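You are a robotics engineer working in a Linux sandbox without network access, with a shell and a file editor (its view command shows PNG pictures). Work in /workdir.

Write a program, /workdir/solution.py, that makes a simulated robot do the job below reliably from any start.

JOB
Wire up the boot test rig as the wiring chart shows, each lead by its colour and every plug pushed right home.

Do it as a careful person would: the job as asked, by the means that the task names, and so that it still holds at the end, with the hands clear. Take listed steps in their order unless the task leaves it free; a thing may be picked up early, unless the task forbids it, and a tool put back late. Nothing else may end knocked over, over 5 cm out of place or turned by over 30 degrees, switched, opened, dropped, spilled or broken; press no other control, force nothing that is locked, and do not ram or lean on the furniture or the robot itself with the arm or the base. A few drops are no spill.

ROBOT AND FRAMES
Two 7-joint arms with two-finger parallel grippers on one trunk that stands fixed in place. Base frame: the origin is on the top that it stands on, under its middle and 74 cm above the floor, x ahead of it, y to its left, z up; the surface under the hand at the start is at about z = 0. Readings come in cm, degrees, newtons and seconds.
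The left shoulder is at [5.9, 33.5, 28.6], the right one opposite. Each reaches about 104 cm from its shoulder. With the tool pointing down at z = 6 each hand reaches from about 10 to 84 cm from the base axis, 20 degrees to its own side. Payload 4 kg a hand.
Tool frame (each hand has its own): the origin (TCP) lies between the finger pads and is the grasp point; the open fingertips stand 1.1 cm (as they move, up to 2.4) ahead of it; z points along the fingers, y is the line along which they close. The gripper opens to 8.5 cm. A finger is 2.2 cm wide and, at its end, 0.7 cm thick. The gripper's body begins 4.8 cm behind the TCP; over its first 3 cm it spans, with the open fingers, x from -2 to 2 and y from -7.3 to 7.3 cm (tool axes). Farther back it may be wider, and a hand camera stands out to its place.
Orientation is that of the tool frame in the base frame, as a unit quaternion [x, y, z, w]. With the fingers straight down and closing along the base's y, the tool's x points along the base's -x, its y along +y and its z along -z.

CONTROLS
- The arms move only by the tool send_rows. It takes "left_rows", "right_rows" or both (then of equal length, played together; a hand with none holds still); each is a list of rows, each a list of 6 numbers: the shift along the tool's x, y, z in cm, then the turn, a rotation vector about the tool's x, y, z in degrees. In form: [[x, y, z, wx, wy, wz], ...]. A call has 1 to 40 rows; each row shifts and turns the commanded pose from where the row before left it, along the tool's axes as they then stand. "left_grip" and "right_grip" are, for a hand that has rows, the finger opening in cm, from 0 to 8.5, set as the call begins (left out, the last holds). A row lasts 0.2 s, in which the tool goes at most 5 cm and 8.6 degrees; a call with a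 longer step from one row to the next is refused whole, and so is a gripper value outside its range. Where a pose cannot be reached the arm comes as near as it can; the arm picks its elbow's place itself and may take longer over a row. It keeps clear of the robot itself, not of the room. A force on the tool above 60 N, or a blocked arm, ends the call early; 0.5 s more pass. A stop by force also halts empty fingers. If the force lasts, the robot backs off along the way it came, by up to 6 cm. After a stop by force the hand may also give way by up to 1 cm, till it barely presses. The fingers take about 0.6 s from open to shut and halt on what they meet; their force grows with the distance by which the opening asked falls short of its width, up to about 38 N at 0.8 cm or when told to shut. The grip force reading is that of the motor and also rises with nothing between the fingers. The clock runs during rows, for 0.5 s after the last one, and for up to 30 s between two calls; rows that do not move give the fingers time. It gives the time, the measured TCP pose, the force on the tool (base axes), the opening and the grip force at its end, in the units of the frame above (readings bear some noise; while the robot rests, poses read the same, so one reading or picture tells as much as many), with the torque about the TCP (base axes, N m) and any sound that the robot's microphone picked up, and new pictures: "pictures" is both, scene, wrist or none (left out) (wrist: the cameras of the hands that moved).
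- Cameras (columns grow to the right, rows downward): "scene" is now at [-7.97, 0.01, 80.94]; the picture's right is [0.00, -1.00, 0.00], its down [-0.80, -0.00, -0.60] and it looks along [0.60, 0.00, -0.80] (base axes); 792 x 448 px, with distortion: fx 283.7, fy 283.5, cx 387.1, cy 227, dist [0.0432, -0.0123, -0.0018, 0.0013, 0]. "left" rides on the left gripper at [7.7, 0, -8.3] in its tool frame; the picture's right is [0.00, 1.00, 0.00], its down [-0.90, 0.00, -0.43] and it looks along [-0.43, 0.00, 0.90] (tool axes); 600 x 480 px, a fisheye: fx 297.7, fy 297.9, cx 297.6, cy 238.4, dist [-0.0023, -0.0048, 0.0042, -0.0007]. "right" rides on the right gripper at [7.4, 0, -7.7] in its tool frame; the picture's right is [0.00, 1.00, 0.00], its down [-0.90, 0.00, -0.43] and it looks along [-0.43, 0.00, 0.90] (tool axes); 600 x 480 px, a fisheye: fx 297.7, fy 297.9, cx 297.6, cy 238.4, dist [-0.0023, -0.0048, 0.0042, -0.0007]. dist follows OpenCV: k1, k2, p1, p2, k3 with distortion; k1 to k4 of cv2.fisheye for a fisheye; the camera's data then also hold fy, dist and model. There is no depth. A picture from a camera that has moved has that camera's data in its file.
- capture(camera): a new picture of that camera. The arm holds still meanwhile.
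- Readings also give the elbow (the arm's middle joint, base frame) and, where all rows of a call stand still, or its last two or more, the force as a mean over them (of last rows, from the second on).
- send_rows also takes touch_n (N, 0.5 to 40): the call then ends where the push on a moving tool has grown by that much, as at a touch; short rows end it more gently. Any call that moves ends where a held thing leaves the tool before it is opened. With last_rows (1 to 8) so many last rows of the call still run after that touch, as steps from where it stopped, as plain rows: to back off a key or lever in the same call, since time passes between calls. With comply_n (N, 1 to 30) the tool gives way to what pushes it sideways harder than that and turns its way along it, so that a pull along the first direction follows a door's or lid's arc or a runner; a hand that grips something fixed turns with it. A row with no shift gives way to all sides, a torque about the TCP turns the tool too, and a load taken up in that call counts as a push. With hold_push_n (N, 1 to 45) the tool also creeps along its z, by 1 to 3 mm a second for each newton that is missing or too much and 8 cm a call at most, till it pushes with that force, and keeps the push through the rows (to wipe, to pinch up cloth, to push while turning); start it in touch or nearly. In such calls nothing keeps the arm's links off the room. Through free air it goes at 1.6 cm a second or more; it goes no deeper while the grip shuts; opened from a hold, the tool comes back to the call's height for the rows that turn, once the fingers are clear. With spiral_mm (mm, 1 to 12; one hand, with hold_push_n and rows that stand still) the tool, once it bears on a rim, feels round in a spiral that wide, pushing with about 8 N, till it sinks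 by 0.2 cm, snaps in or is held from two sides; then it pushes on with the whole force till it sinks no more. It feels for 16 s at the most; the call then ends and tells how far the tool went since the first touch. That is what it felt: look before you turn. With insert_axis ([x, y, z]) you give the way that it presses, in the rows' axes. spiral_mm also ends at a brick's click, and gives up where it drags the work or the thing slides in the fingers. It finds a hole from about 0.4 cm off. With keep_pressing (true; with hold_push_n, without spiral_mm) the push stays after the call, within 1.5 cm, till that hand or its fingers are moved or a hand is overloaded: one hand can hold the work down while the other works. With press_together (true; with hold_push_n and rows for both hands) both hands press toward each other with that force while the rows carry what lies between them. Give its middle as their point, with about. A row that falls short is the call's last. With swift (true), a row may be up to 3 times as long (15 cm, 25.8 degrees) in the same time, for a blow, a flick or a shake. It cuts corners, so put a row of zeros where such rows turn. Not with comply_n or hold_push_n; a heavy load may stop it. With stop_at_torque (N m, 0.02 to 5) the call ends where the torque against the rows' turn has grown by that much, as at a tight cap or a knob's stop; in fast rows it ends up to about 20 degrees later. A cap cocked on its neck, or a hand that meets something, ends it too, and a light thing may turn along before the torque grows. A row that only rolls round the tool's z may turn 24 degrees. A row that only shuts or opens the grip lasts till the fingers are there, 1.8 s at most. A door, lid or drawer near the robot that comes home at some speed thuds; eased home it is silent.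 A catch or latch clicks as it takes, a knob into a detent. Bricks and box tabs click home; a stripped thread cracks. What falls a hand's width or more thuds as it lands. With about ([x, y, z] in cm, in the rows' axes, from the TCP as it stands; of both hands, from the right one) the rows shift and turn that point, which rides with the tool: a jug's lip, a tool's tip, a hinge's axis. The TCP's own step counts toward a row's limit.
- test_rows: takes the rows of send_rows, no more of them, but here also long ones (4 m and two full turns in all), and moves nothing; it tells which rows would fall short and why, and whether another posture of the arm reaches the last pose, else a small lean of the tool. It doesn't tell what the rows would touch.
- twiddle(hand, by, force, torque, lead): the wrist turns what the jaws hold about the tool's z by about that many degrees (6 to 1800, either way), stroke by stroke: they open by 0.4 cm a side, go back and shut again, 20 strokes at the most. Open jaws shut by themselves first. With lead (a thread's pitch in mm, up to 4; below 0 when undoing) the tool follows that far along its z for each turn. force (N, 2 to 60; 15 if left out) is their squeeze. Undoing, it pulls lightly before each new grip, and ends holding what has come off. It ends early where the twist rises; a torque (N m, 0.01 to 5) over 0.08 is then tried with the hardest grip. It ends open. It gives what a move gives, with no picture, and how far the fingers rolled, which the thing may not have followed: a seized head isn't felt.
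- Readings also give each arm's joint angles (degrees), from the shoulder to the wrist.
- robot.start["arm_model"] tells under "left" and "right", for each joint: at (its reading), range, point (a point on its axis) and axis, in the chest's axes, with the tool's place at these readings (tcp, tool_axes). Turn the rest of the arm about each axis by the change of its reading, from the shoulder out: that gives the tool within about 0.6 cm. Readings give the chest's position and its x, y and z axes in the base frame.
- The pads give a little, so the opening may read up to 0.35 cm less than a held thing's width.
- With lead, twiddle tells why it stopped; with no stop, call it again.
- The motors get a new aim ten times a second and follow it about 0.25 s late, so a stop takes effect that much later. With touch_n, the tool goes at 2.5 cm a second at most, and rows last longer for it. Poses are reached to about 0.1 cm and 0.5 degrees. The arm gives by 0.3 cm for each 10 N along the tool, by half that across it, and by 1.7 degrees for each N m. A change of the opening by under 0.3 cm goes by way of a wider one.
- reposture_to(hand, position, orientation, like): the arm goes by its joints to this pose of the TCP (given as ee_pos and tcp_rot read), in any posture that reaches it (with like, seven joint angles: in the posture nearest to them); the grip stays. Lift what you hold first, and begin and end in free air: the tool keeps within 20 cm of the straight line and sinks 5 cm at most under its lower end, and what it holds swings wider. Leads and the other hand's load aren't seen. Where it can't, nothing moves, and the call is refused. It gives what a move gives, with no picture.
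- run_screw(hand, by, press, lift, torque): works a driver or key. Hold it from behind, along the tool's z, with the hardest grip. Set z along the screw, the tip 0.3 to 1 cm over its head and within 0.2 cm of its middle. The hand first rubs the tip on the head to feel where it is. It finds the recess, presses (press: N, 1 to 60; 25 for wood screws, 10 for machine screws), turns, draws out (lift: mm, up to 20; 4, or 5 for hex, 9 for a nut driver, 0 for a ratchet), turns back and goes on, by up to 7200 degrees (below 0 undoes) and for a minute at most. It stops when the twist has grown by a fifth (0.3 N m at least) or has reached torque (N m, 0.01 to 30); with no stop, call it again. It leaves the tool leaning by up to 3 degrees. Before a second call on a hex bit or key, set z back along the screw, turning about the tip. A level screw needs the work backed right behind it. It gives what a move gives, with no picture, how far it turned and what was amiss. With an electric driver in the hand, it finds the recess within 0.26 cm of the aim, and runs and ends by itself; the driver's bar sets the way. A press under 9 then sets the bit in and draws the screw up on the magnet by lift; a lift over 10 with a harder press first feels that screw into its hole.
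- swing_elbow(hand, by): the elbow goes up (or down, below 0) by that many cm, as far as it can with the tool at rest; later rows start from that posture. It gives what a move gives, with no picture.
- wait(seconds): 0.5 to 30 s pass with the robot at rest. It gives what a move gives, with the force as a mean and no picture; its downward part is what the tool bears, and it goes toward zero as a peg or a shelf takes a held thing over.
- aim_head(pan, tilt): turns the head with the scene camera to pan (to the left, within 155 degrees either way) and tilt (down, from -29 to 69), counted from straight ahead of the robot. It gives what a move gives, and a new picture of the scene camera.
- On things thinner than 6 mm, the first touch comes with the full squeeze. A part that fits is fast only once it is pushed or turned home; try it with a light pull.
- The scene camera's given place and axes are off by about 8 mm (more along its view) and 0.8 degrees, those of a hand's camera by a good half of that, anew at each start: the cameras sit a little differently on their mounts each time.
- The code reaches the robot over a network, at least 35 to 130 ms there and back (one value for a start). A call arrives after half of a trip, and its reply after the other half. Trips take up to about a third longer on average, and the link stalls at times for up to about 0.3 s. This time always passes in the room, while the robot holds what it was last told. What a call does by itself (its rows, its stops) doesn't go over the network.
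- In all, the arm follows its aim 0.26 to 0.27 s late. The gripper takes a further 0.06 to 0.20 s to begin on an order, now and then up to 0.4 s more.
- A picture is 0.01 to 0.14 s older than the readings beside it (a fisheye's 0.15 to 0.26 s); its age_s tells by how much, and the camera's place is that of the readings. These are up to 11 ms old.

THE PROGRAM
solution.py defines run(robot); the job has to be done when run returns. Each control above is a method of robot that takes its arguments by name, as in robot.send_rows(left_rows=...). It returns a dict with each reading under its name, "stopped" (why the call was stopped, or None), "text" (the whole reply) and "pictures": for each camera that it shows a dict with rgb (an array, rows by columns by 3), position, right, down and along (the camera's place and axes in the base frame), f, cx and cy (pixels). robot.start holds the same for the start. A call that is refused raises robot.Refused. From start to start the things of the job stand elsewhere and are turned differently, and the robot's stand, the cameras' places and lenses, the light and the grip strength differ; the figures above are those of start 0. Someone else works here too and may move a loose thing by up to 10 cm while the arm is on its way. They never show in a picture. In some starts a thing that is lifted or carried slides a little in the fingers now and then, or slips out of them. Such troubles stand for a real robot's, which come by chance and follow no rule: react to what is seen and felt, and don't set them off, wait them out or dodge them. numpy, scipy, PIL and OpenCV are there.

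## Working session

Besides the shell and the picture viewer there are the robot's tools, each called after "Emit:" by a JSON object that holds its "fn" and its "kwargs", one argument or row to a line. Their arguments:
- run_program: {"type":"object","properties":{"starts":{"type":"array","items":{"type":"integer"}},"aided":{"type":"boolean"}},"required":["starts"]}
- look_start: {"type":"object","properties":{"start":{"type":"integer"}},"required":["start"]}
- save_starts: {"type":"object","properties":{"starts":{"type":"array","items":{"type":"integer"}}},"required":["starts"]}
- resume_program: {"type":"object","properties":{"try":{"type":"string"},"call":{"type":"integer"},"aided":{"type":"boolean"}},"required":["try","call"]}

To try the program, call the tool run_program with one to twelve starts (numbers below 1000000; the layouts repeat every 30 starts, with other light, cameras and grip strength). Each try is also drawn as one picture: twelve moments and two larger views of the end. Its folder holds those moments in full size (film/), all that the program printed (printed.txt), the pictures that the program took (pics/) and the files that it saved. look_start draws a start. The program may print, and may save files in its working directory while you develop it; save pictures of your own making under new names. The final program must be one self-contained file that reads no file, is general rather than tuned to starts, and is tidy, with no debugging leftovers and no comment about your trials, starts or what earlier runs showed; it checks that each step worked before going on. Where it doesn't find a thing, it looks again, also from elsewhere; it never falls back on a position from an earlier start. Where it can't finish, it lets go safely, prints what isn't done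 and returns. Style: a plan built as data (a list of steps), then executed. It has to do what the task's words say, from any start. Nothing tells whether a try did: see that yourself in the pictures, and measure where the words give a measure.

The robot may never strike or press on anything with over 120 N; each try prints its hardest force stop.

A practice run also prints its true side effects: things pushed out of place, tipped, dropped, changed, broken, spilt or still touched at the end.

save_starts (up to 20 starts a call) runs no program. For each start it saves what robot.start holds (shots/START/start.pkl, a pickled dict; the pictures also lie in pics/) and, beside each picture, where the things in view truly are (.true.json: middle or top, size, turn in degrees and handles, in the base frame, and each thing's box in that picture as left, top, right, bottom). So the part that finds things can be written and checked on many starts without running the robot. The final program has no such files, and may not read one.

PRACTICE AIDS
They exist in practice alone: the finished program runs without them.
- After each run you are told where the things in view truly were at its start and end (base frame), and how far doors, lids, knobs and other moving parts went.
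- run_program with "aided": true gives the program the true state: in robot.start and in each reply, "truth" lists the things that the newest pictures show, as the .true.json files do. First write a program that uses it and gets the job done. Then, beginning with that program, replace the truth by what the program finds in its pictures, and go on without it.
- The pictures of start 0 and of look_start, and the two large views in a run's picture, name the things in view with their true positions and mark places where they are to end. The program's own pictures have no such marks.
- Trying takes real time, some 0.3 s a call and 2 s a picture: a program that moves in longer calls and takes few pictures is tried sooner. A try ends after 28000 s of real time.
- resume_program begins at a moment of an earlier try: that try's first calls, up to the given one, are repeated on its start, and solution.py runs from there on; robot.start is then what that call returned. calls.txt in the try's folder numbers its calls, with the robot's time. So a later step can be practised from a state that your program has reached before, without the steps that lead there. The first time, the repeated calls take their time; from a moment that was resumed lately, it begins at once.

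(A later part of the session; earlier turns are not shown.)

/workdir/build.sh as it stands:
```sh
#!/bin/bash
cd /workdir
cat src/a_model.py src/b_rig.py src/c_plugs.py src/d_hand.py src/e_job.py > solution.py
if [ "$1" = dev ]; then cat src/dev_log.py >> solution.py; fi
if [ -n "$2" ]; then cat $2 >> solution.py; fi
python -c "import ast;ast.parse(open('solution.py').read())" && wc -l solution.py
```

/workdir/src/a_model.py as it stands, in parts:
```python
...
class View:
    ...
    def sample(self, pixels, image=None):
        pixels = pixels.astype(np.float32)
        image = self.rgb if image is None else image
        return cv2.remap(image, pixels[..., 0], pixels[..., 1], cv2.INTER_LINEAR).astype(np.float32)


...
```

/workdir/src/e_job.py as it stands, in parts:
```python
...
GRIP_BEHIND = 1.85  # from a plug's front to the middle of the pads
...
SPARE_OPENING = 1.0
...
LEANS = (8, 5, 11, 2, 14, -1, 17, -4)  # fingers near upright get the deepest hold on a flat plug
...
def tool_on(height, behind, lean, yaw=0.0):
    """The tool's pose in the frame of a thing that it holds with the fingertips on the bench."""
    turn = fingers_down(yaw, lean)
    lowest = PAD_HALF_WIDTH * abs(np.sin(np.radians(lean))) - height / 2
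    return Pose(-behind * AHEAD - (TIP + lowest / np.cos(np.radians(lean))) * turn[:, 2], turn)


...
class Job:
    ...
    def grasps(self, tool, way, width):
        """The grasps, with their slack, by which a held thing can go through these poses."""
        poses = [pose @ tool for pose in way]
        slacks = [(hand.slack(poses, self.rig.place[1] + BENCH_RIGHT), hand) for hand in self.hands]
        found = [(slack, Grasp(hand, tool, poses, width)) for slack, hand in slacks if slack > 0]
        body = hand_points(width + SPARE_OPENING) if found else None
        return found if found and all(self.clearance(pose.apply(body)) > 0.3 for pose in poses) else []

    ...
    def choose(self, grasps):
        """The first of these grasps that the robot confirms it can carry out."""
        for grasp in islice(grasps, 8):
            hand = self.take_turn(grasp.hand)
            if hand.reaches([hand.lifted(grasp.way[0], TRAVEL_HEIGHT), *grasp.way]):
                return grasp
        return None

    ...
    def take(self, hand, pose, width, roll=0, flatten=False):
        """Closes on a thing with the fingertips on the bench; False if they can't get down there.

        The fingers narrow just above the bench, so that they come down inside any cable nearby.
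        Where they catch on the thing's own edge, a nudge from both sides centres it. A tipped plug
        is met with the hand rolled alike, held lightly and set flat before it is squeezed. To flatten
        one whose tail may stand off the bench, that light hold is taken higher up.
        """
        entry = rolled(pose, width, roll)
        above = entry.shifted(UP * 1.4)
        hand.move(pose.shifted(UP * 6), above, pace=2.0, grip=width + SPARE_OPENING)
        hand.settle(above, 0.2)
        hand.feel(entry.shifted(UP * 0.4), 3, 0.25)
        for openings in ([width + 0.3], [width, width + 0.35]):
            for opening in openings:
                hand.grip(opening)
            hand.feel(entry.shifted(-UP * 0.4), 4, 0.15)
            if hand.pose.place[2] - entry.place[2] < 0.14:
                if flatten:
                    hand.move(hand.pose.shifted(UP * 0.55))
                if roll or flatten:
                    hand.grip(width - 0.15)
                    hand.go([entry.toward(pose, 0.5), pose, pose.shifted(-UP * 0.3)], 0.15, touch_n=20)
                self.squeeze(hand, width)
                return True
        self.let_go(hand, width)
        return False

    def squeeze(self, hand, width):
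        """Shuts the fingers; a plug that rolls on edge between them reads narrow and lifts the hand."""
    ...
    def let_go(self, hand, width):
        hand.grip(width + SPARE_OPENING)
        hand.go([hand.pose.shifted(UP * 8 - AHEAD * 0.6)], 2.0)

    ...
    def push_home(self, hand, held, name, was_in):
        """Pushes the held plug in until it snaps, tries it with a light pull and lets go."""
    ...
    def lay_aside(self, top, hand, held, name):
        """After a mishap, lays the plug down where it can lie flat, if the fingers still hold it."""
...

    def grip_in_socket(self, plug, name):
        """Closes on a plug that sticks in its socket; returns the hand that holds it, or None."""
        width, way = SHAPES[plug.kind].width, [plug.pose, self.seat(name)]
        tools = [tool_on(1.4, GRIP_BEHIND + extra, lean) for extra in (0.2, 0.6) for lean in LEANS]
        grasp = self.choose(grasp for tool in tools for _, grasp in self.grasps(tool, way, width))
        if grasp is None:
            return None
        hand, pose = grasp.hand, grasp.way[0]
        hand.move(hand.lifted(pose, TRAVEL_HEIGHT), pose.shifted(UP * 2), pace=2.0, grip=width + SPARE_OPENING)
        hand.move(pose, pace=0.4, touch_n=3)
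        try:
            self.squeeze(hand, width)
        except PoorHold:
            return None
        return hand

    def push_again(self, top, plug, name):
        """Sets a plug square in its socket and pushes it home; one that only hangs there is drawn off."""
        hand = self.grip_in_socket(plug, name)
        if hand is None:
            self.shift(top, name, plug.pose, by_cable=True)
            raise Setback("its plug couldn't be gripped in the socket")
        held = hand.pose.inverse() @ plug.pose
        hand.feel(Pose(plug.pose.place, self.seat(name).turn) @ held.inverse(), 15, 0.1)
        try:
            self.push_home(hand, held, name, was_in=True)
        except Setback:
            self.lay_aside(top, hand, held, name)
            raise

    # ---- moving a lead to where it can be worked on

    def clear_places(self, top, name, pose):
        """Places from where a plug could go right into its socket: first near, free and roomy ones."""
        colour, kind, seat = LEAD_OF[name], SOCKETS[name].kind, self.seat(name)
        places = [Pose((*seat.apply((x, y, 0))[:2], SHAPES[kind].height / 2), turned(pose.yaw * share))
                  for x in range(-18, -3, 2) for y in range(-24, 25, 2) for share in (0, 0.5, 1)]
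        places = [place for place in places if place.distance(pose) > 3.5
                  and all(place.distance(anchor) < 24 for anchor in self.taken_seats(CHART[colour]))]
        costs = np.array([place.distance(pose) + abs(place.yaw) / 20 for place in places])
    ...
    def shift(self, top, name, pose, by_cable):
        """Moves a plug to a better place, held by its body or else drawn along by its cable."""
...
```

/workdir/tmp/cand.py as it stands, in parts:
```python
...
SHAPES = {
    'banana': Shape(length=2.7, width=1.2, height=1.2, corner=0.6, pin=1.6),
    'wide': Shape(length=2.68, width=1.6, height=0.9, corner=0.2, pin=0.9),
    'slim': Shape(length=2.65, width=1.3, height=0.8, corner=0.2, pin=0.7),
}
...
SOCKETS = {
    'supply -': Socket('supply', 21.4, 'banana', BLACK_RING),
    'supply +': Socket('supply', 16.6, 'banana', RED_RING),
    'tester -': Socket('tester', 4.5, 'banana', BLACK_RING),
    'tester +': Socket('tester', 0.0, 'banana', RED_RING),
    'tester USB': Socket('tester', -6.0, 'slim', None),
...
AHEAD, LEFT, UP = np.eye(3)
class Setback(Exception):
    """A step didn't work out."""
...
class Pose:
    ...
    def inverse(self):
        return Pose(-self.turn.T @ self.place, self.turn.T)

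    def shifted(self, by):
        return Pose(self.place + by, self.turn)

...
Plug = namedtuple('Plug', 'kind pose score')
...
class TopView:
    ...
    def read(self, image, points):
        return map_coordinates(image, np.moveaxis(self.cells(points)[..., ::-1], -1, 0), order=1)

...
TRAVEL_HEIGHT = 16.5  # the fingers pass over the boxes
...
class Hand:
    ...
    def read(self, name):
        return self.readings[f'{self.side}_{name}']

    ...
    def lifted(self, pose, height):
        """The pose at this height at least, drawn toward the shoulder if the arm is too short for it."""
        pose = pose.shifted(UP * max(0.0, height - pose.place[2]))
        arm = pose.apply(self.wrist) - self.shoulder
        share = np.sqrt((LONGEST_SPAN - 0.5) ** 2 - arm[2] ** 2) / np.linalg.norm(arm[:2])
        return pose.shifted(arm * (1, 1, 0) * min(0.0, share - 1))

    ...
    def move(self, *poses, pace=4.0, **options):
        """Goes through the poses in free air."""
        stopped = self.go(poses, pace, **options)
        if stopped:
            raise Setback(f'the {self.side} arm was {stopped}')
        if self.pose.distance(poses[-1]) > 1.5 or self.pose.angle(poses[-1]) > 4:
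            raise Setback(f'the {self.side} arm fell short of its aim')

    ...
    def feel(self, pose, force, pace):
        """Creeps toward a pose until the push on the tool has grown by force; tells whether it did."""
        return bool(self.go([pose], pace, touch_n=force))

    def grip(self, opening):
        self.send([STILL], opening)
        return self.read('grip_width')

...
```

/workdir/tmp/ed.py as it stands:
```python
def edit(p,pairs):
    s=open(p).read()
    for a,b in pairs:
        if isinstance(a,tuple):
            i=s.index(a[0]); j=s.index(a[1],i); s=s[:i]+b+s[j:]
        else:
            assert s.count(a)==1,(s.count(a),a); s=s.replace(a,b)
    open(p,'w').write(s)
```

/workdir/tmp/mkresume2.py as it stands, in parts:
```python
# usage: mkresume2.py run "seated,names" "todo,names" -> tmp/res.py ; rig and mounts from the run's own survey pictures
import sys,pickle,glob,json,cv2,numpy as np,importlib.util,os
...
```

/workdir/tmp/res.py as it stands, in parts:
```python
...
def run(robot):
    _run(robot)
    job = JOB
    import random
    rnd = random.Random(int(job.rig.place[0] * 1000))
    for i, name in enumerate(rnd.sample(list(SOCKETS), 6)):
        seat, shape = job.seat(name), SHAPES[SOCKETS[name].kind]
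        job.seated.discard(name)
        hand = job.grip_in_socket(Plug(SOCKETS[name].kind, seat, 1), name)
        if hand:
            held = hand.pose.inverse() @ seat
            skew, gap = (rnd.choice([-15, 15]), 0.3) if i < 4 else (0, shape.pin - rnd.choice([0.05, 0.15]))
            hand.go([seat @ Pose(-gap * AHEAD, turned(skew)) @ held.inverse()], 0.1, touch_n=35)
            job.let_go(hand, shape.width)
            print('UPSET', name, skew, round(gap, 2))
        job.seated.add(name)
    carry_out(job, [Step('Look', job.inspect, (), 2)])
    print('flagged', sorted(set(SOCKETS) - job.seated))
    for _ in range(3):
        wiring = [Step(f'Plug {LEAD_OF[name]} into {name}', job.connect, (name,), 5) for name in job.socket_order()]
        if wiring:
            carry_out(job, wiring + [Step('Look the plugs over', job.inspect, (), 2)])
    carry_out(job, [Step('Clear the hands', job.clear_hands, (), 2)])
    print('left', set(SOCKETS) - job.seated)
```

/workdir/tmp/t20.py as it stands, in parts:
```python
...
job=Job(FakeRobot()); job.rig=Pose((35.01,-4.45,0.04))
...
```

```bash
cd /workdir && python - <<'E'
import sys; sys.path.insert(0,'tmp')
from ed import edit
edit('src/e_job.py',[
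(("    def grip_in_socket(self","    # ---- moving a lead"),'''    def push_again(self, top, plug, name):
        """Sets a plug square in its socket and pushes it home; one that only hangs from there is drawn off."""
        seat, width = self.seat(name), SHAPES[plug.kind].width
        tools = [tool_on(1.4, GRIP_BEHIND + extra, lean) for extra in (0.2, 0.6) for lean in LEANS]
        grasp = self.choose(grasp for tool in tools for _, grasp in self.grasps(tool, [plug.pose, seat], width))
        if grasp is None:
            raise Setback("its plug can't be reached in the socket")
        hand, pose = grasp.hand, grasp.way[0]
        hand.move(hand.lifted(pose, TRAVEL_HEIGHT), pose.shifted(UP * 2), pace=2.0, grip=width + SPARE_OPENING)
        hand.move(pose, pace=0.4, touch_n=3)
        if hand.grip(0) < width - 0.3:
            self.let_go(hand, width)
            self.shift(top, name, plug.pose, by_cable=True)
            raise Setback("its plug wasn't in the socket after all")
        held = hand.pose.inverse() @ plug.pose
        hand.feel(Pose(plug.pose.place, seat.turn) @ held.inverse(), 15, 0.1)
        try:
            self.push_home(hand, held, name, was_in=True)
        except Setback:
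            self.lay_aside(top, hand, held, name)
            raise

''')])
s=open('tmp/res.py').read()
s=s.replace("job.grip_in_socket(Plug(SOCKETS[name].kind, seat, 1), name)","_grip_in(job, seat, shape.width)")
s+='''

def _grip_in(job, seat, width):
    grasp = job.choose(g for lean in LEANS for _, g in job.grasps(tool_on(1.4, GRIP_BEHIND + 0.2, lean), [seat, seat], width))
    hand, pose = grasp.hand, grasp.way[0]
    hand.move(hand.lifted(pose, TRAVEL_HEIGHT), pose.shifted(UP * 2), pace=2.0, grip=width + SPARE_OPENING)
    hand.move(pose, pace=0.4, touch_n=3)
    hand.grip(0)
    return hand
'''
s=s.replace("rnd.choice([0.05, 0.15])","rnd.choice([0.05, 0.15, 0.3]) + (0 if shape.pin > 1 else 0.3)")
open('tmp/res.py','w').write(s)
E
./build.sh && cp solution.py tmp/cand.py && diff tmp/final_v4.py tmp/cand.py; awk 'length>120' tmp/cand.py; ./build.sh dev tmp/res.py
```

```text
1240 solution.py
29a30
> SLACK_LENGTH = 28.0  # a lead is still slack when spread this far
511,522c512,525
<         """The plug that sticks in a socket, however far, or None."""
<         usable, fits = self.usable(colour), []
<         for gap in np.arange(-0.3, SHAPES[kind].pin + 0.3, 0.05):
<             for aside in (-0.15, 0.0, 0.15):
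<                 pose = seat @ Pose((-gap, aside, 0))
<                 spots, cover = self.outline(colour, kind, pose)
<                 weight = self.read(usable, spots) ** 2
<                 miss = np.sum(weight * (self.read(self.maps[colour], spots) - cover) ** 2)
<                 seen = np.sum(weight * cover ** 2)
<                 fits.append(Plug(kind, seat @ Pose(-gap * AHEAD), (seen - miss) / max(seen, 0.25 * np.sum(cover ** 2))))
<         best = max(fits, key=lambda fit: fit.score)
<         return best if best.score > 0.6 and best.pose.distance(seat) < SHAPES[kind].pin + 0.1 else None
---
>         """The plug that sticks in a socket, however far and even askew, or None."""
>         usable, pin = self.usable(colour), SHAPES[kind].pin
> 
>         def rated(gap, aside, skew):
>             pose = seat @ Pose(-gap * AHEAD, turned(skew))
>             spots, cover = self.outline(colour, kind, pose @ Pose(aside * LEFT))
>             weight = self.read(usable, spots) ** 2
>             miss = np.sum(weight * (self.read(self.maps[colour], spots) - cover) ** 2)
>             seen = np.sum(weight * cover ** 2)
>             return Plug(kind, pose, (seen - miss) / max(seen, 0.25 * np.sum(cover ** 2)))
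> 
>         trials = product(np.arange(-0.3, pin + 0.3, 0.05), (-0.15, 0.0, 0.15), range(-16, 17, 4))
>         best = max((rated(*trial) for trial in trials), key=lambda fit: fit.score - 0.003 * fit.pose.angle(seat))
>         return best if best.score > 0.6 and best.pose.distance(seat) < pin + 0.1 else None
1050,1054c1053,1056
<         """Grips a plug that sticks in its socket and pushes it home."""
<         shape = SHAPES[plug.kind]
<         way = [plug.pose, self.seat(name)]
<         grasp = self.choose(grasp for lean in LEANS
<                             for _, grasp in self.grasps(tool_on(1.4, GRIP_BEHIND + 0.2, lean), way, shape.width))
---
>         """Sets a plug square in its socket and pushes it home; one that only hangs from there is drawn off."""
>         seat, width = self.seat(name), SHAPES[plug.kind].width
>         tools = [tool_on(1.4, GRIP_BEHIND + extra, lean) for extra in (0.2, 0.6) for lean in LEANS]
>         grasp = self.choose(grasp for tool in tools for _, grasp in self.grasps(tool, [plug.pose, seat], width))
1058c1060
<         hand.move(hand.lifted(pose, TRAVEL_HEIGHT), pose.shifted(UP * 2), pace=2.0, grip=shape.width + SPARE_OPENING)
---
>         hand.move(hand.lifted(pose, TRAVEL_HEIGHT), pose.shifted(UP * 2), pace=2.0, grip=width + SPARE_OPENING)
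1060c1062,1065
<         self.squeeze(hand, shape.width)
---
>         if hand.grip(0) < width - 0.3:
>             self.let_go(hand, width)
>             self.shift(top, name, plug.pose, by_cable=True)
>             raise Setback("its plug wasn't in the socket after all")
1061a1067
>         hand.feel(Pose(plug.pose.place, seat.turn) @ held.inverse(), 15, 0.1)
1090c1096
<         """The grasps that bring a plug to a better place or, failing that, half of the way."""
---
>         """The grasps that bring a plug to a better place, or half of the way, without tugging at its other end."""
1092,1093c1098,1099
<         cable = [spot for spot in top.cable_poses(colour)
<                  if all(spot.distance(anchor) > 12 for anchor in self.taken_seats(CHART[colour]))]
---
>         anchors = self.taken_seats(CHART[colour])
>         cable = [spot for spot in top.cable_poses(colour) if all(spot.distance(anchor) > 12 for anchor in anchors)]
1101a1108,1111
>         def tugs(spot, end):
>             spare = SLACK_LENGTH - spot.distance(pose)
>             return any(end.distance(anchor) > max(spot.distance(anchor), spare) for anchor in anchors)
> 
1112c1122
<                 if found:
---
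>                 if found and not tugs(spot, end):
1134c1144,1147
<         return bool(plug) and plug.score > least_score and -(seat.inverse() @ plug.pose).place[0] < widest_gap
---
>         if not plug or plug.score < least_score:
>             return False
>         offset = seat.inverse() @ plug.pose
>         return -offset.place[0] < widest_gap and abs(offset.yaw) < 6
1366 solution.py
```

Emit:
{"fn": "run_program", "kwargs": {
  "starts": [323,352,320,324,327,321],
  "aided": true
}}

```text
start 323: the program ran to its end; ended at 808 s after 424 calls; force stops 0; side effects: none; picture: runs/055_start323/film.png
truly, at the start (base frame, cm): black lead middle [19.9, 15.5, 0.3]; black banana plug middle [28.6, 22.4, 0.6], turned -75.0 degrees; black banana plug middle [30.9, 13.7, 0.6], turned -75.0 degrees; red lead middle [21.2, 12.0, 0.2]; red banana plug middle [31.0, 17.3, 0.6], turned -85.0 degrees; red banana plug middle [31.8, 8.3, 0.6], turned -85.0 degrees; blue lead middle [24.1, -2.8, 0.2]; blue slim usb plug middle [34.8, -3.6, 0.4], turned -119.0 degrees; blue wide usb plug middle [30.5, -11.5, 0.5], turned -119.0 degrees; white lead middle [23.7, -26.8, 0.2]; white slim usb plug middle [30.5, -18.6, 0.4], turned -65.0 degrees; white wide usb plug middle [34.5, -26.6, 0.5], turned -65.0 degrees
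truly, at the end (base frame, cm): black lead middle [29.7, 18.4, 2.7]; black banana plug middle [39.0, 26.9, 5.0], turned -90.0 degrees; black banana plug middle [38.9, 10.0, 5.0], turned -90.0 degrees; red lead middle [29.7, 13.9, 2.5]; red banana plug middle [38.9, 22.1, 5.0], turned -90.0 degrees; red banana plug middle [39.0, 5.5, 5.0], turned -90.0 degrees; blue lead middle [29.3, -6.1, 2.6]; blue slim usb plug middle [38.5, -0.5, 5.0], turned -90.0 degrees; blue wide usb plug middle [38.6, -11.6, 5.0], turned -90.0 degrees; white lead middle [29.3, -22.5, 2.7]; white slim usb plug middle [38.5, -16.4, 5.0], turned -90.0 degrees; white wide usb plug middle [38.6, -28.5, 5.0], turned -90.0 degrees
All eight plugs are home.
UPSET charger 5V 15 0.3
UPSET supply + -15 0.3
UPSET meter OUT 15 0.3
UPSET tester - 15 0.3
UPSET supply - 0 1.45
UPSET meter IN 0 0.95
flagged ['charger 5V', 'meter IN', 'meter OUT', 'supply -']
Plug black into supply -: its plug lay out of reach
Plug black into supply -: its plug lay out of reach
left set()

start 352: the program ran to its end; ended at 672 s after 354 calls; force stops 0; side effects: none; picture: runs/055_start352/film.png
truly, at the start (base frame, cm): black lead middle [15.3, 20.5, 0.2]; black banana plug middle [24.2, 27.2, 0.6], turned -77.0 degrees; black banana plug middle [26.2, 18.4, 0.6], turned -77.0 degrees; red lead middle [21.4, -1.4, 0.3]; red banana plug middle [28.1, 7.9, 0.6], turned -58.0 degrees; red banana plug middle [32.4, -0.7, 0.6], turned -62.0 degrees; blue lead middle [30.2, 0.3, 0.2]; blue slim usb plug middle [40.8, 1.5, 0.4], turned -108.0 degrees; blue wide usb plug middle [38.2, -7.1, 0.5], turned -108.0 degrees; white lead middle [28.2, -18.7, 0.2]; white slim usb plug middle [37.9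, -14.2, 0.4], turned -90.0 degrees; white wide usb plug middle [38.1, -23.2, 0.5], turned -90.0 degrees
truly, at the end (base frame, cm): black lead middle [34.7, 13.4, 2.8]; black banana plug middle [43.9, 21.9, 5.0], turned -90.0 degrees; black banana plug middle [44.0, 5.0, 5.0], turned -90.0 degrees; red lead middle [34.7, 9.1, 2.5]; red banana plug middle [43.9, 17.1, 5.0], turned -89.0 degrees; red banana plug middle [43.9, 0.5, 5.0], turned -91.0 degrees; blue lead middle [34.3, -11.1, 2.6]; blue slim usb plug middle [43.5, -5.5, 5.0], turned -90.0 degrees; blue wide usb plug middle [43.6, -16.6, 5.0], turned -90.0 degrees; white lead middle [34.4, -27.4, 2.7]; white slim usb plug middle [43.5, -21.4, 5.0], turned -90.0 degrees; white wide usb plug middle [43.7, -33.5, 5.0], turned -90.0 degrees
All eight plugs are home.
UPSET tester + -15 0.3
UPSET supply - -15 0.3
UPSET meter OUT -15 0.3
UPSET supply + 15 0.3
UPSET tester - 0 1.55
UPSET meter IN 0 0.95
flagged ['meter IN', 'meter OUT', 'tester -']
left set()

start 320: the program ran to its end; ended at 756 s after 406 calls; force stops 0; side effects: none; picture: runs/055_start320/film.png
truly, at the start (base frame, cm): black lead middle [25.6, 27.3, 0.2]; black banana plug middle [35.6, 32.3, 0.6], turned -87.0 degrees; black banana plug middle [36.0, 23.3, 0.6], turned -87.0 degrees; red lead middle [28.2, 15.3, 0.2]; red banana plug middle [39.2, 16.7, 0.6], turned -107.0 degrees; red banana plug middle [36.7, 8.1, 0.6], turned -107.0 degrees; blue lead middle [26.3, -6.7, 0.2]; blue slim usb plug middle [36.7, -9.0, 0.4], turned -127.0 degrees; blue wide usb plug middle [31.4, -16.2, 0.5], turned -127.0 degrees; white lead middle [21.9, -24.9, 0.2]; white slim usb plug middle [32.1, -21.6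, 0.4], turned -97.0 degrees; white wide usb plug middle [31.1, -30.6, 0.5], turned -97.0 degrees
truly, at the end (base frame, cm): black lead middle [34.7, 13.4, 2.7]; black banana plug middle [43.9, 21.9, 5.0], turned -89.0 degrees; black banana plug middle [44.0, 5.0, 5.0], turned -90.0 degrees; red lead middle [34.8, 8.8, 2.5]; red banana plug middle [44.0, 17.1, 5.0], turned -90.0 degrees; red banana plug middle [44.0, 0.5, 5.0], turned -89.0 degrees; blue lead middle [34.2, -11.1, 3.2]; blue slim usb plug middle [43.5, -5.5, 5.1], turned -90.0 degrees; blue wide usb plug middle [43.6, -16.6, 5.1], turned -90.0 degrees; white lead middle [34.2, -27.6, 3.2]; white slim usb plug middle [43.5, -21.5, 5.1], turned -89.0 degrees; white wide usb plug middle [43.6, -33.5, 5.1], turned -90.0 degrees
All eight plugs are home.
UPSET meter IN -15 0.3
UPSET supply - 15 0.3
UPSET tester USB -15 0.3
UPSET meter OUT -15 0.3
UPSET tester - 0 1.55
UPSET tester + 0 1.3
flagged ['meter IN', 'meter OUT', 'tester +', 'tester -', 'tester USB']
Plug red into tester +: its plug slipped out of the fingers
left set()

start 324: the program ran to its end; ended at 759 s after 414 calls; force stops 0; side effects: none; picture: runs/055_start324/film.png
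truly, at the start (base frame, cm): black lead middle [24.8, 19.9, 0.2]; black banana plug middle [31.4, 28.9, 0.6], turned -60.0 degrees; black banana plug middle [35.8, 21.1, 0.6], turned -62.0 degrees; red lead middle [28.4, 11.6, 0.4]; red banana plug middle [38.8, 15.7, 0.6], turned -91.0 degrees; red banana plug middle [38.4, 6.6, 0.6], turned -93.0 degrees; blue lead middle [27.2, -11.8, 0.2]; blue slim usb plug middle [33.3, -3.0, 0.4], turned -60.0 degrees; blue wide usb plug middle [37.9, -10.7, 0.5], turned -60.0 degrees; white lead middle [28.3, -36.5, 0.2]; white slim usb plug middle [34.3, -27.6, 0.4], turned -59.0 degrees; white wide usb plug middle [39.0, -35.3, 0.5], turned -59.0 degrees
truly, at the end (base frame, cm): black lead middle [34.7, 13.4, 2.7]; black banana plug middle [44.0, 21.9, 5.0], turned -90.0 degrees; black banana plug middle [43.9, 5.0, 5.0], turned -90.0 degrees; red lead middle [34.7, 8.8, 2.6]; red banana plug middle [44.0, 17.1, 5.0], turned -90.0 degrees; red banana plug middle [43.9, 0.5, 5.0], turned -91.0 degrees; blue lead middle [34.2, -11.1, 3.1]; blue slim usb plug middle [43.5, -5.5, 5.1], turned -90.0 degrees; blue wide usb plug middle [43.6, -16.6, 5.1], turned -90.0 degrees; white lead middle [34.2, -27.6, 3.1]; white slim usb plug middle [43.5, -21.5, 5.0], turned -88.0 degrees; white wide usb plug middle [43.6, -33.5, 5.1], turned -90.0 degrees
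All eight plugs are home.
UPSET tester + -15 0.3
UPSET meter IN -15 0.3
UPSET tester - 15 0.3
UPSET tester USB -15 0.3
UPSET supply - 0 1.45
UPSET charger 5V 0 0.9
flagged ['charger 5V', 'meter IN', 'supply -', 'tester USB']
Plug black into supply -: its plug lay out of reach
left set()

start 327: the program ran to its end; ended at 799 s after 434 calls; force stops 0; side effects: none; picture: runs/055_start327/film.png
truly, at the start (base frame, cm): black lead middle [13.7, 21.1, 0.2]; black banana plug middle [24.1, 25.3, 0.6], turned -92.0 degrees; black banana plug middle [23.8, 16.3, 0.6], turned -92.0 degrees; red lead middle [24.4, 1.0, 0.2]; red banana plug middle [34.0, 6.6, 0.6], turned -83.0 degrees; red banana plug middle [35.1, -2.3, 0.6], turned -83.0 degrees; blue lead middle [16.6, -14.0, 0.2]; blue slim usb plug middle [23.8, -6.0, 0.4], turned -67.0 degrees; blue wide usb plug middle [27.4, -14.2, 0.5], turned -67.0 degrees; white lead middle [18.3, -27.5, 0.2]; white slim usb plug middle [29.0, -28.5, 0.4], turned -120.0 degrees; white wide usb plug middle [24.6, -36.4, 0.5], turned -120.0 degrees
truly, at the end (base frame, cm): black lead middle [29.7, 13.4, 2.7]; black banana plug middle [38.9, 21.9, 5.0], turned -90.0 degrees; black banana plug middle [38.9, 5.0, 5.0], turned -91.0 degrees; red lead middle [29.7, 8.8, 2.6]; red banana plug middle [39.0, 17.1, 5.0], turned -90.0 degrees; red banana plug middle [39.0, 0.5, 5.0], turned -90.0 degrees; blue lead middle [29.3, -11.1, 2.9]; blue slim usb plug middle [38.5, -5.5, 5.0], turned -90.0 degrees; blue wide usb plug middle [38.6, -16.6, 5.1], turned -90.0 degrees; white lead middle [29.3, -27.5, 3.1]; white slim usb plug middle [38.5, -21.4, 5.0], turned -89.0 degrees; white wide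 usb plug middle [38.6, -33.5, 5.1], turned -90.0 degrees
Plug white into charger 5V: its plug lay out of reach
All eight plugs are home.
UPSET tester USB -15 0.3
UPSET meter IN 15 0.3
UPSET supply - -15 0.3
UPSET tester - -15 0.3
UPSET charger 5V 0 1.15
UPSET supply + 0 1.55
flagged ['charger 5V', 'meter IN', 'supply +', 'tester USB']
Plug white into charger 5V: the right arm was stopped in row 1 (right hand): the force on the tool changed by as much as was asked; the commanded pose now lies on the row's line, as far along as the tool got
left set()

start 321: the program ran to its end; ended at 793 s after 437 calls; force stops 0; side effects: none; picture: runs/055_start321/film.png
truly, at the start (base frame, cm): black lead middle [17.7, 20.8, 0.2]; black banana plug middle [27.6, 25.8, 0.6], turned -87.0 degrees; black banana plug middle [28.2, 17.6, 0.6], turned -83.0 degrees; red lead middle [26.8, 11.6, 0.2]; red banana plug middle [36.8, 16.6, 0.6], turned -87.0 degrees; red banana plug middle [37.2, 7.6, 0.6], turned -87.0 degrees; blue lead middle [25.1, -14.0, 0.2]; blue slim usb plug middle [32.3, -6.9, 0.4], turned -64.0 degrees; blue wide usb plug middle [36.3, -14.9, 0.5], turned -64.0 degrees; white lead middle [18.1, -22.7, 0.2]; white slim usb plug middle [28.2, -19.3, 0.4], turned -96.0 degrees; white wide usb plug middle [27.4, -28.3, 0.5], turned -96.0 degrees
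truly, at the end (base frame, cm): black lead middle [34.7, 13.4, 2.7]; black banana plug middle [44.0, 21.9, 5.0], turned -90.0 degrees; black banana plug middle [44.0, 5.0, 5.0], turned -90.0 degrees; red lead middle [34.7, 8.8, 2.5]; red banana plug middle [43.9, 17.1, 5.0], turned -91.0 degrees; red banana plug middle [43.9, 0.5, 5.0], turned -91.0 degrees; blue lead middle [34.4, -10.0, 2.8]; blue slim usb plug middle [43.5, -5.5, 5.0], turned -90.0 degrees; blue wide usb plug middle [43.6, -16.6, 5.0], turned -90.0 degrees; white lead middle [34.4, -27.4, 2.7]; white slim usb plug middle [43.5, -21.4, 5.0], turned -90.0 degrees; white wide usb plug middle [43.6, -33.5, 5.0], turned -90.0 degrees
Plug white into charger 5V: its plug lay out of reach
All eight plugs are home.
UPSET tester USB -15 0.3
UPSET tester + -15 0.3
UPSET supply + -15 0.3
UPSET meter IN -15 0.3
UPSET meter OUT 0 1.15
UPSET tester - 0 1.55
flagged ['meter IN', 'meter OUT', 'tester -', 'tester USB']
Plug blue into meter OUT: the fingers couldn't get at its plug
left set()
```

```bash
cd /workdir && cp tmp/final_v4.py solution.py; grep -a -c 'HEARD pop' runs/055_*/log.txt; for d in runs/055_*; do echo $d; awk '/flagged/{f=1} f' $d/log.txt | grep -a -E 'HEARD (pop|thud|crack)|GAP|^Plug|push_again' | cut -c1-120; done
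```

```text
runs/055_start320/log.txt:2
runs/055_start321/log.txt:2
runs/055_start323/log.txt:1
runs/055_start324/log.txt:1
runs/055_start327/log.txt:2
runs/055_start352/log.txt:1
runs/055_start320
   > push_again tester + 
     GAP tester + | -1.075 | snap | [[2.51, -0.03, 1.01]]
Plug red into tester +: its plug slipped out of the fingers
   > push_again tester + 
     GAP tester + | -0.195 | None | [[0.53, -0.04, 0.01]]
     GAP tester - | 0.011 | snap | [[0.82, -0.01, -0.03]]
   > push_again tester USB 
     GAP tester USB | -0.002 | None | [[0.31, 0.01, 0.2]]
   > push_again meter OUT 
     GAP meter OUT | 0.050 | None | [[0.38, -0.03, 0.24]]
   > push_again meter IN 
     GAP meter IN | -0.039 | None | [[0.34, -0.11, 0.23]]
runs/055_start321
     GAP tester - | -0.198 | snap | [[1.86, 0.02, 0.04]]
Plug blue into meter OUT: the fingers couldn't get at its plug
     GAP meter OUT | -0.118 | snap | [[1.01, 0.0, 0.09]]
   > push_again tester USB 
     GAP tester USB | -0.471 | None | [[0.82, 0.0, 0.05]]
   > push_again meter IN 
     GAP meter IN | -0.418 | None | [[0.99, -0.05, 0.06]]
runs/055_start323
Plug black into supply -: its plug lay out of reach
Plug black into supply -: its plug lay out of reach
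     GAP supply - | -0.281 | snap | [[1.16, 0.08, 0.02]]
   > push_again meter OUT 
     GAP meter OUT | -0.527 | None | [[1.03, -0.04, -0.03]]
   > push_again meter IN 
     GAP meter IN | -0.527 | None | [[1.15, -0.07, 0.03]]
   > push_again charger 5V 
     GAP charger 5V | -0.659 | None | [[1.05, 0.0, -0.02]]
runs/055_start324
Plug black into supply -: its plug lay out of reach
     GAP supply - | -0.091 | snap | [[1.55, 0.03, 0.14]]
   > push_again tester USB 
     GAP tester USB | 0.049 | None | [[0.3, 0.04, 0.2]]
   > push_again meter IN 
     GAP meter IN | 0.070 | None | [[0.47, -0.08, 0.35]]
   > push_again charger 5V 
     GAP charger 5V | -0.073 | None | [[0.39, -0.04, 0.16]]
runs/055_start327
     GAP supply + | -0.010 | snap | [[0.75, 0.07, 0.09]]
   > push_again tester USB 
     GAP tester USB | -0.347 | None | [[0.84, 0.01, -0.06]]
   > push_again meter IN 
     GAP meter IN | 0.085 | None | [[0.31, -0.1, 0.21]]
Plug white into charger 5V: the right arm was stopped in row 1 (right hand): the force on the tool changed by as much as
     GAP charger 5V | -0.285 | snap | [[1.15, -0.08, -0.09]]
runs/055_start352
     GAP tester - | -0.519 | snap | [[1.67, 0.01, -0.11]]
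   > push_again meter IN 
     GAP meter IN | -0.723 | None | [[1.2, -0.05, -0.01]]
   > push_again meter OUT 
     GAP meter OUT | -0.615 | None | [[1.14, -0.08, -0.04]]
```

```bash
cd /workdir && awk '/flagged/{f=1} f' runs/055_start327/log.txt | grep -a -B26 'right arm was stopped' | sed 's/np.float32//; s/tilt.*//; s/q \[[^]]*\]//' | cut -c1-170; echo; echo "force after squeeze, flatten grips, and what the carry did:"; for f in runs/05[45]_*/log.txt runs/046_*/log.txt; do grep -a -B3 -A1 COVERED $f | grep -a -A2 -E 'SNAP' | sed 's/q \[[^]]*\]//' | awk '/SNAP/{line=$0; split($0,a,"F \\["); split(a[2],b,"]"); n=split(b[1],c," "); fz=c[3]} /COVERED/{getline nx; if (fz>4) print fz, (nx ~ /STOP/ ? "STOP" : "ok")}'; done | sort -n | tr '\n' ';'
```

```text
      .  705.1 r n1 [ 39.02 -36.23  16.99] yaw -17 w 2.54 F [ 0.6  0.5 -0.4]  SNAP 61
   > loose_plugs white 
     plug charger 5V wide [ 39.05 -33.55   0.45] -4 score 0.97 true wide err [ 0.13 -0.05 -0.05] 0.3 
   > plug_in white wide 
     in socket white None
      .  707.8 r n6 [ 36.96 -33.57  11.41] yaw -4 w 2.54 F [ 0.   0.5 -0.7] 
      .  708.5 r n1 [ 36.97 -33.61  11.44] yaw -4 w 2.54 F [0.3 0.3 0. ]  SNAP 62
   > take 1.6 
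      .  710.2 r n5 [ 37.09 -33.49   3.76] yaw -4 w 2.54 F [-1.1 -0.1 -0.4] 
      .  711.6 r n4 [ 37.19 -33.45   3.01] yaw -4 w 2.54 F [-0.3  0.2 -0.6] 
      .  712.6 r n1 [ 37.19 -33.44   3.  ] yaw -4 w 1.91 F [-0.3 -0.1  0.3] 
      .  714.3 r n7 [ 37.12 -33.38   2.5 ] yaw -4 w 1.91 F [ 0.  -0.3  0.8]  STOP stopped in row 6 (right hand): the force on the tool changed by as muc
      .  715.1 r n1 [ 37.07 -33.4    3.04] yaw -4 w 1.91 F [0.3 0.1 0.5] 
      .  716.0 r n1 [ 37.06 -33.4    3.06] yaw -4 w 1.48 F [ 0.8 -0.5  0.4] 
      .  718.2 r n8 [ 37.17 -33.42   2.51] yaw -4 w 1.6 F [-0.5 -0.6  9.8] 
      .  719.2 r n1 [ 37.17 -33.4    2.51] yaw -4 w 1.6 F [-0.9  0.   8.6] 
     took True aim [ 37.1  -33.39   2.45]
      .  720.0 r n1 [ 37.17 -33.4    2.51] yaw -4 w 1.6 F [-0.9  0.3  8.3]  SNAP 63
     COVERED white wide 0.000 snap 63
      .  721.3 r n9 [ 36.62 -33.35   2.52] yaw -4 w 1.6 F [ 0.7 -0.5  3.5]  STOP stopped in row 1 (right hand): the force on the tool changed by as muc
   > lay_aside charger 5V 
      .  727.6 r n8 [ 33.82 -33.57   5.79] yaw 0 w 1.6 F [-0.5 -0.4 -0.2] 
      .  729.2 r n3 [ 33.98 -33.58   3.35] yaw 0 w 1.6 F [0.7 0.2 0. ] 
      .  730.9 r n5 [ 33.98 -33.5    2.52] yaw 0 w 1.6 F [-0.3 -0.8  0.6]  STOP stopped in row 5 (right hand): the force on the tool changed by as muc
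      .  731.9 r n1 [ 33.91 -33.51   2.5 ] yaw 0 w 2.61 F [-0.4 -0.3 -0.1] 
      .  733.6 r n5 [ 33.27 -33.51  10.55] yaw 0 w 2.61 F [0.6 0.2 0.4] 
Plug white into charger 5V: the right arm was stopped in row 1 (right hand): the force on the tool changed by as much as was asked; the commanded pose now lies on the row

force after squeeze, flatten grips, and what the carry did:
5.8 ok;5.9 ok;6.8 STOP;6.8 ok;7.1 ok;7.3 ok;7.6 ok;7.9 ok;8.1 ok;8.2 ok;8.3 STOP;8.3 ok;8.3 ok;8.7 ok;8.8 ok;10.9 ok;11. ok;11.1 ok;11.4 ok;12.1 ok;12.4 ok;
```

```bash
cd /workdir && python - <<'E'
import sys; sys.path.insert(0,'tmp')
from ed import edit
edit('src/e_job.py',[
("""                self.squeeze(hand, width)
                return True
""","""                self.squeeze(hand, width)
                if hand.read('force')[2] > 4:  # eases off the bench
                    hand.move(hand.pose.shifted(UP * 0.2))
                return True
""")])
E
./build.sh && cp solution.py tmp/final_v5.py && cp solution.py tmp/cand.py && rm -rf src_bak_v5 && cp -r src src_bak_v5 && md5sum solution.py && awk 'length>120' solution.py; python -m pyflakes solution.py 2>&1 | head; grep -n -E 'open\(|pickle|truth|log\(' solution.py
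```

```text
1242 solution.py
29548e9321a1b541f6100aa5d062bba9  solution.py
python3.13: No module named pyflakes
```

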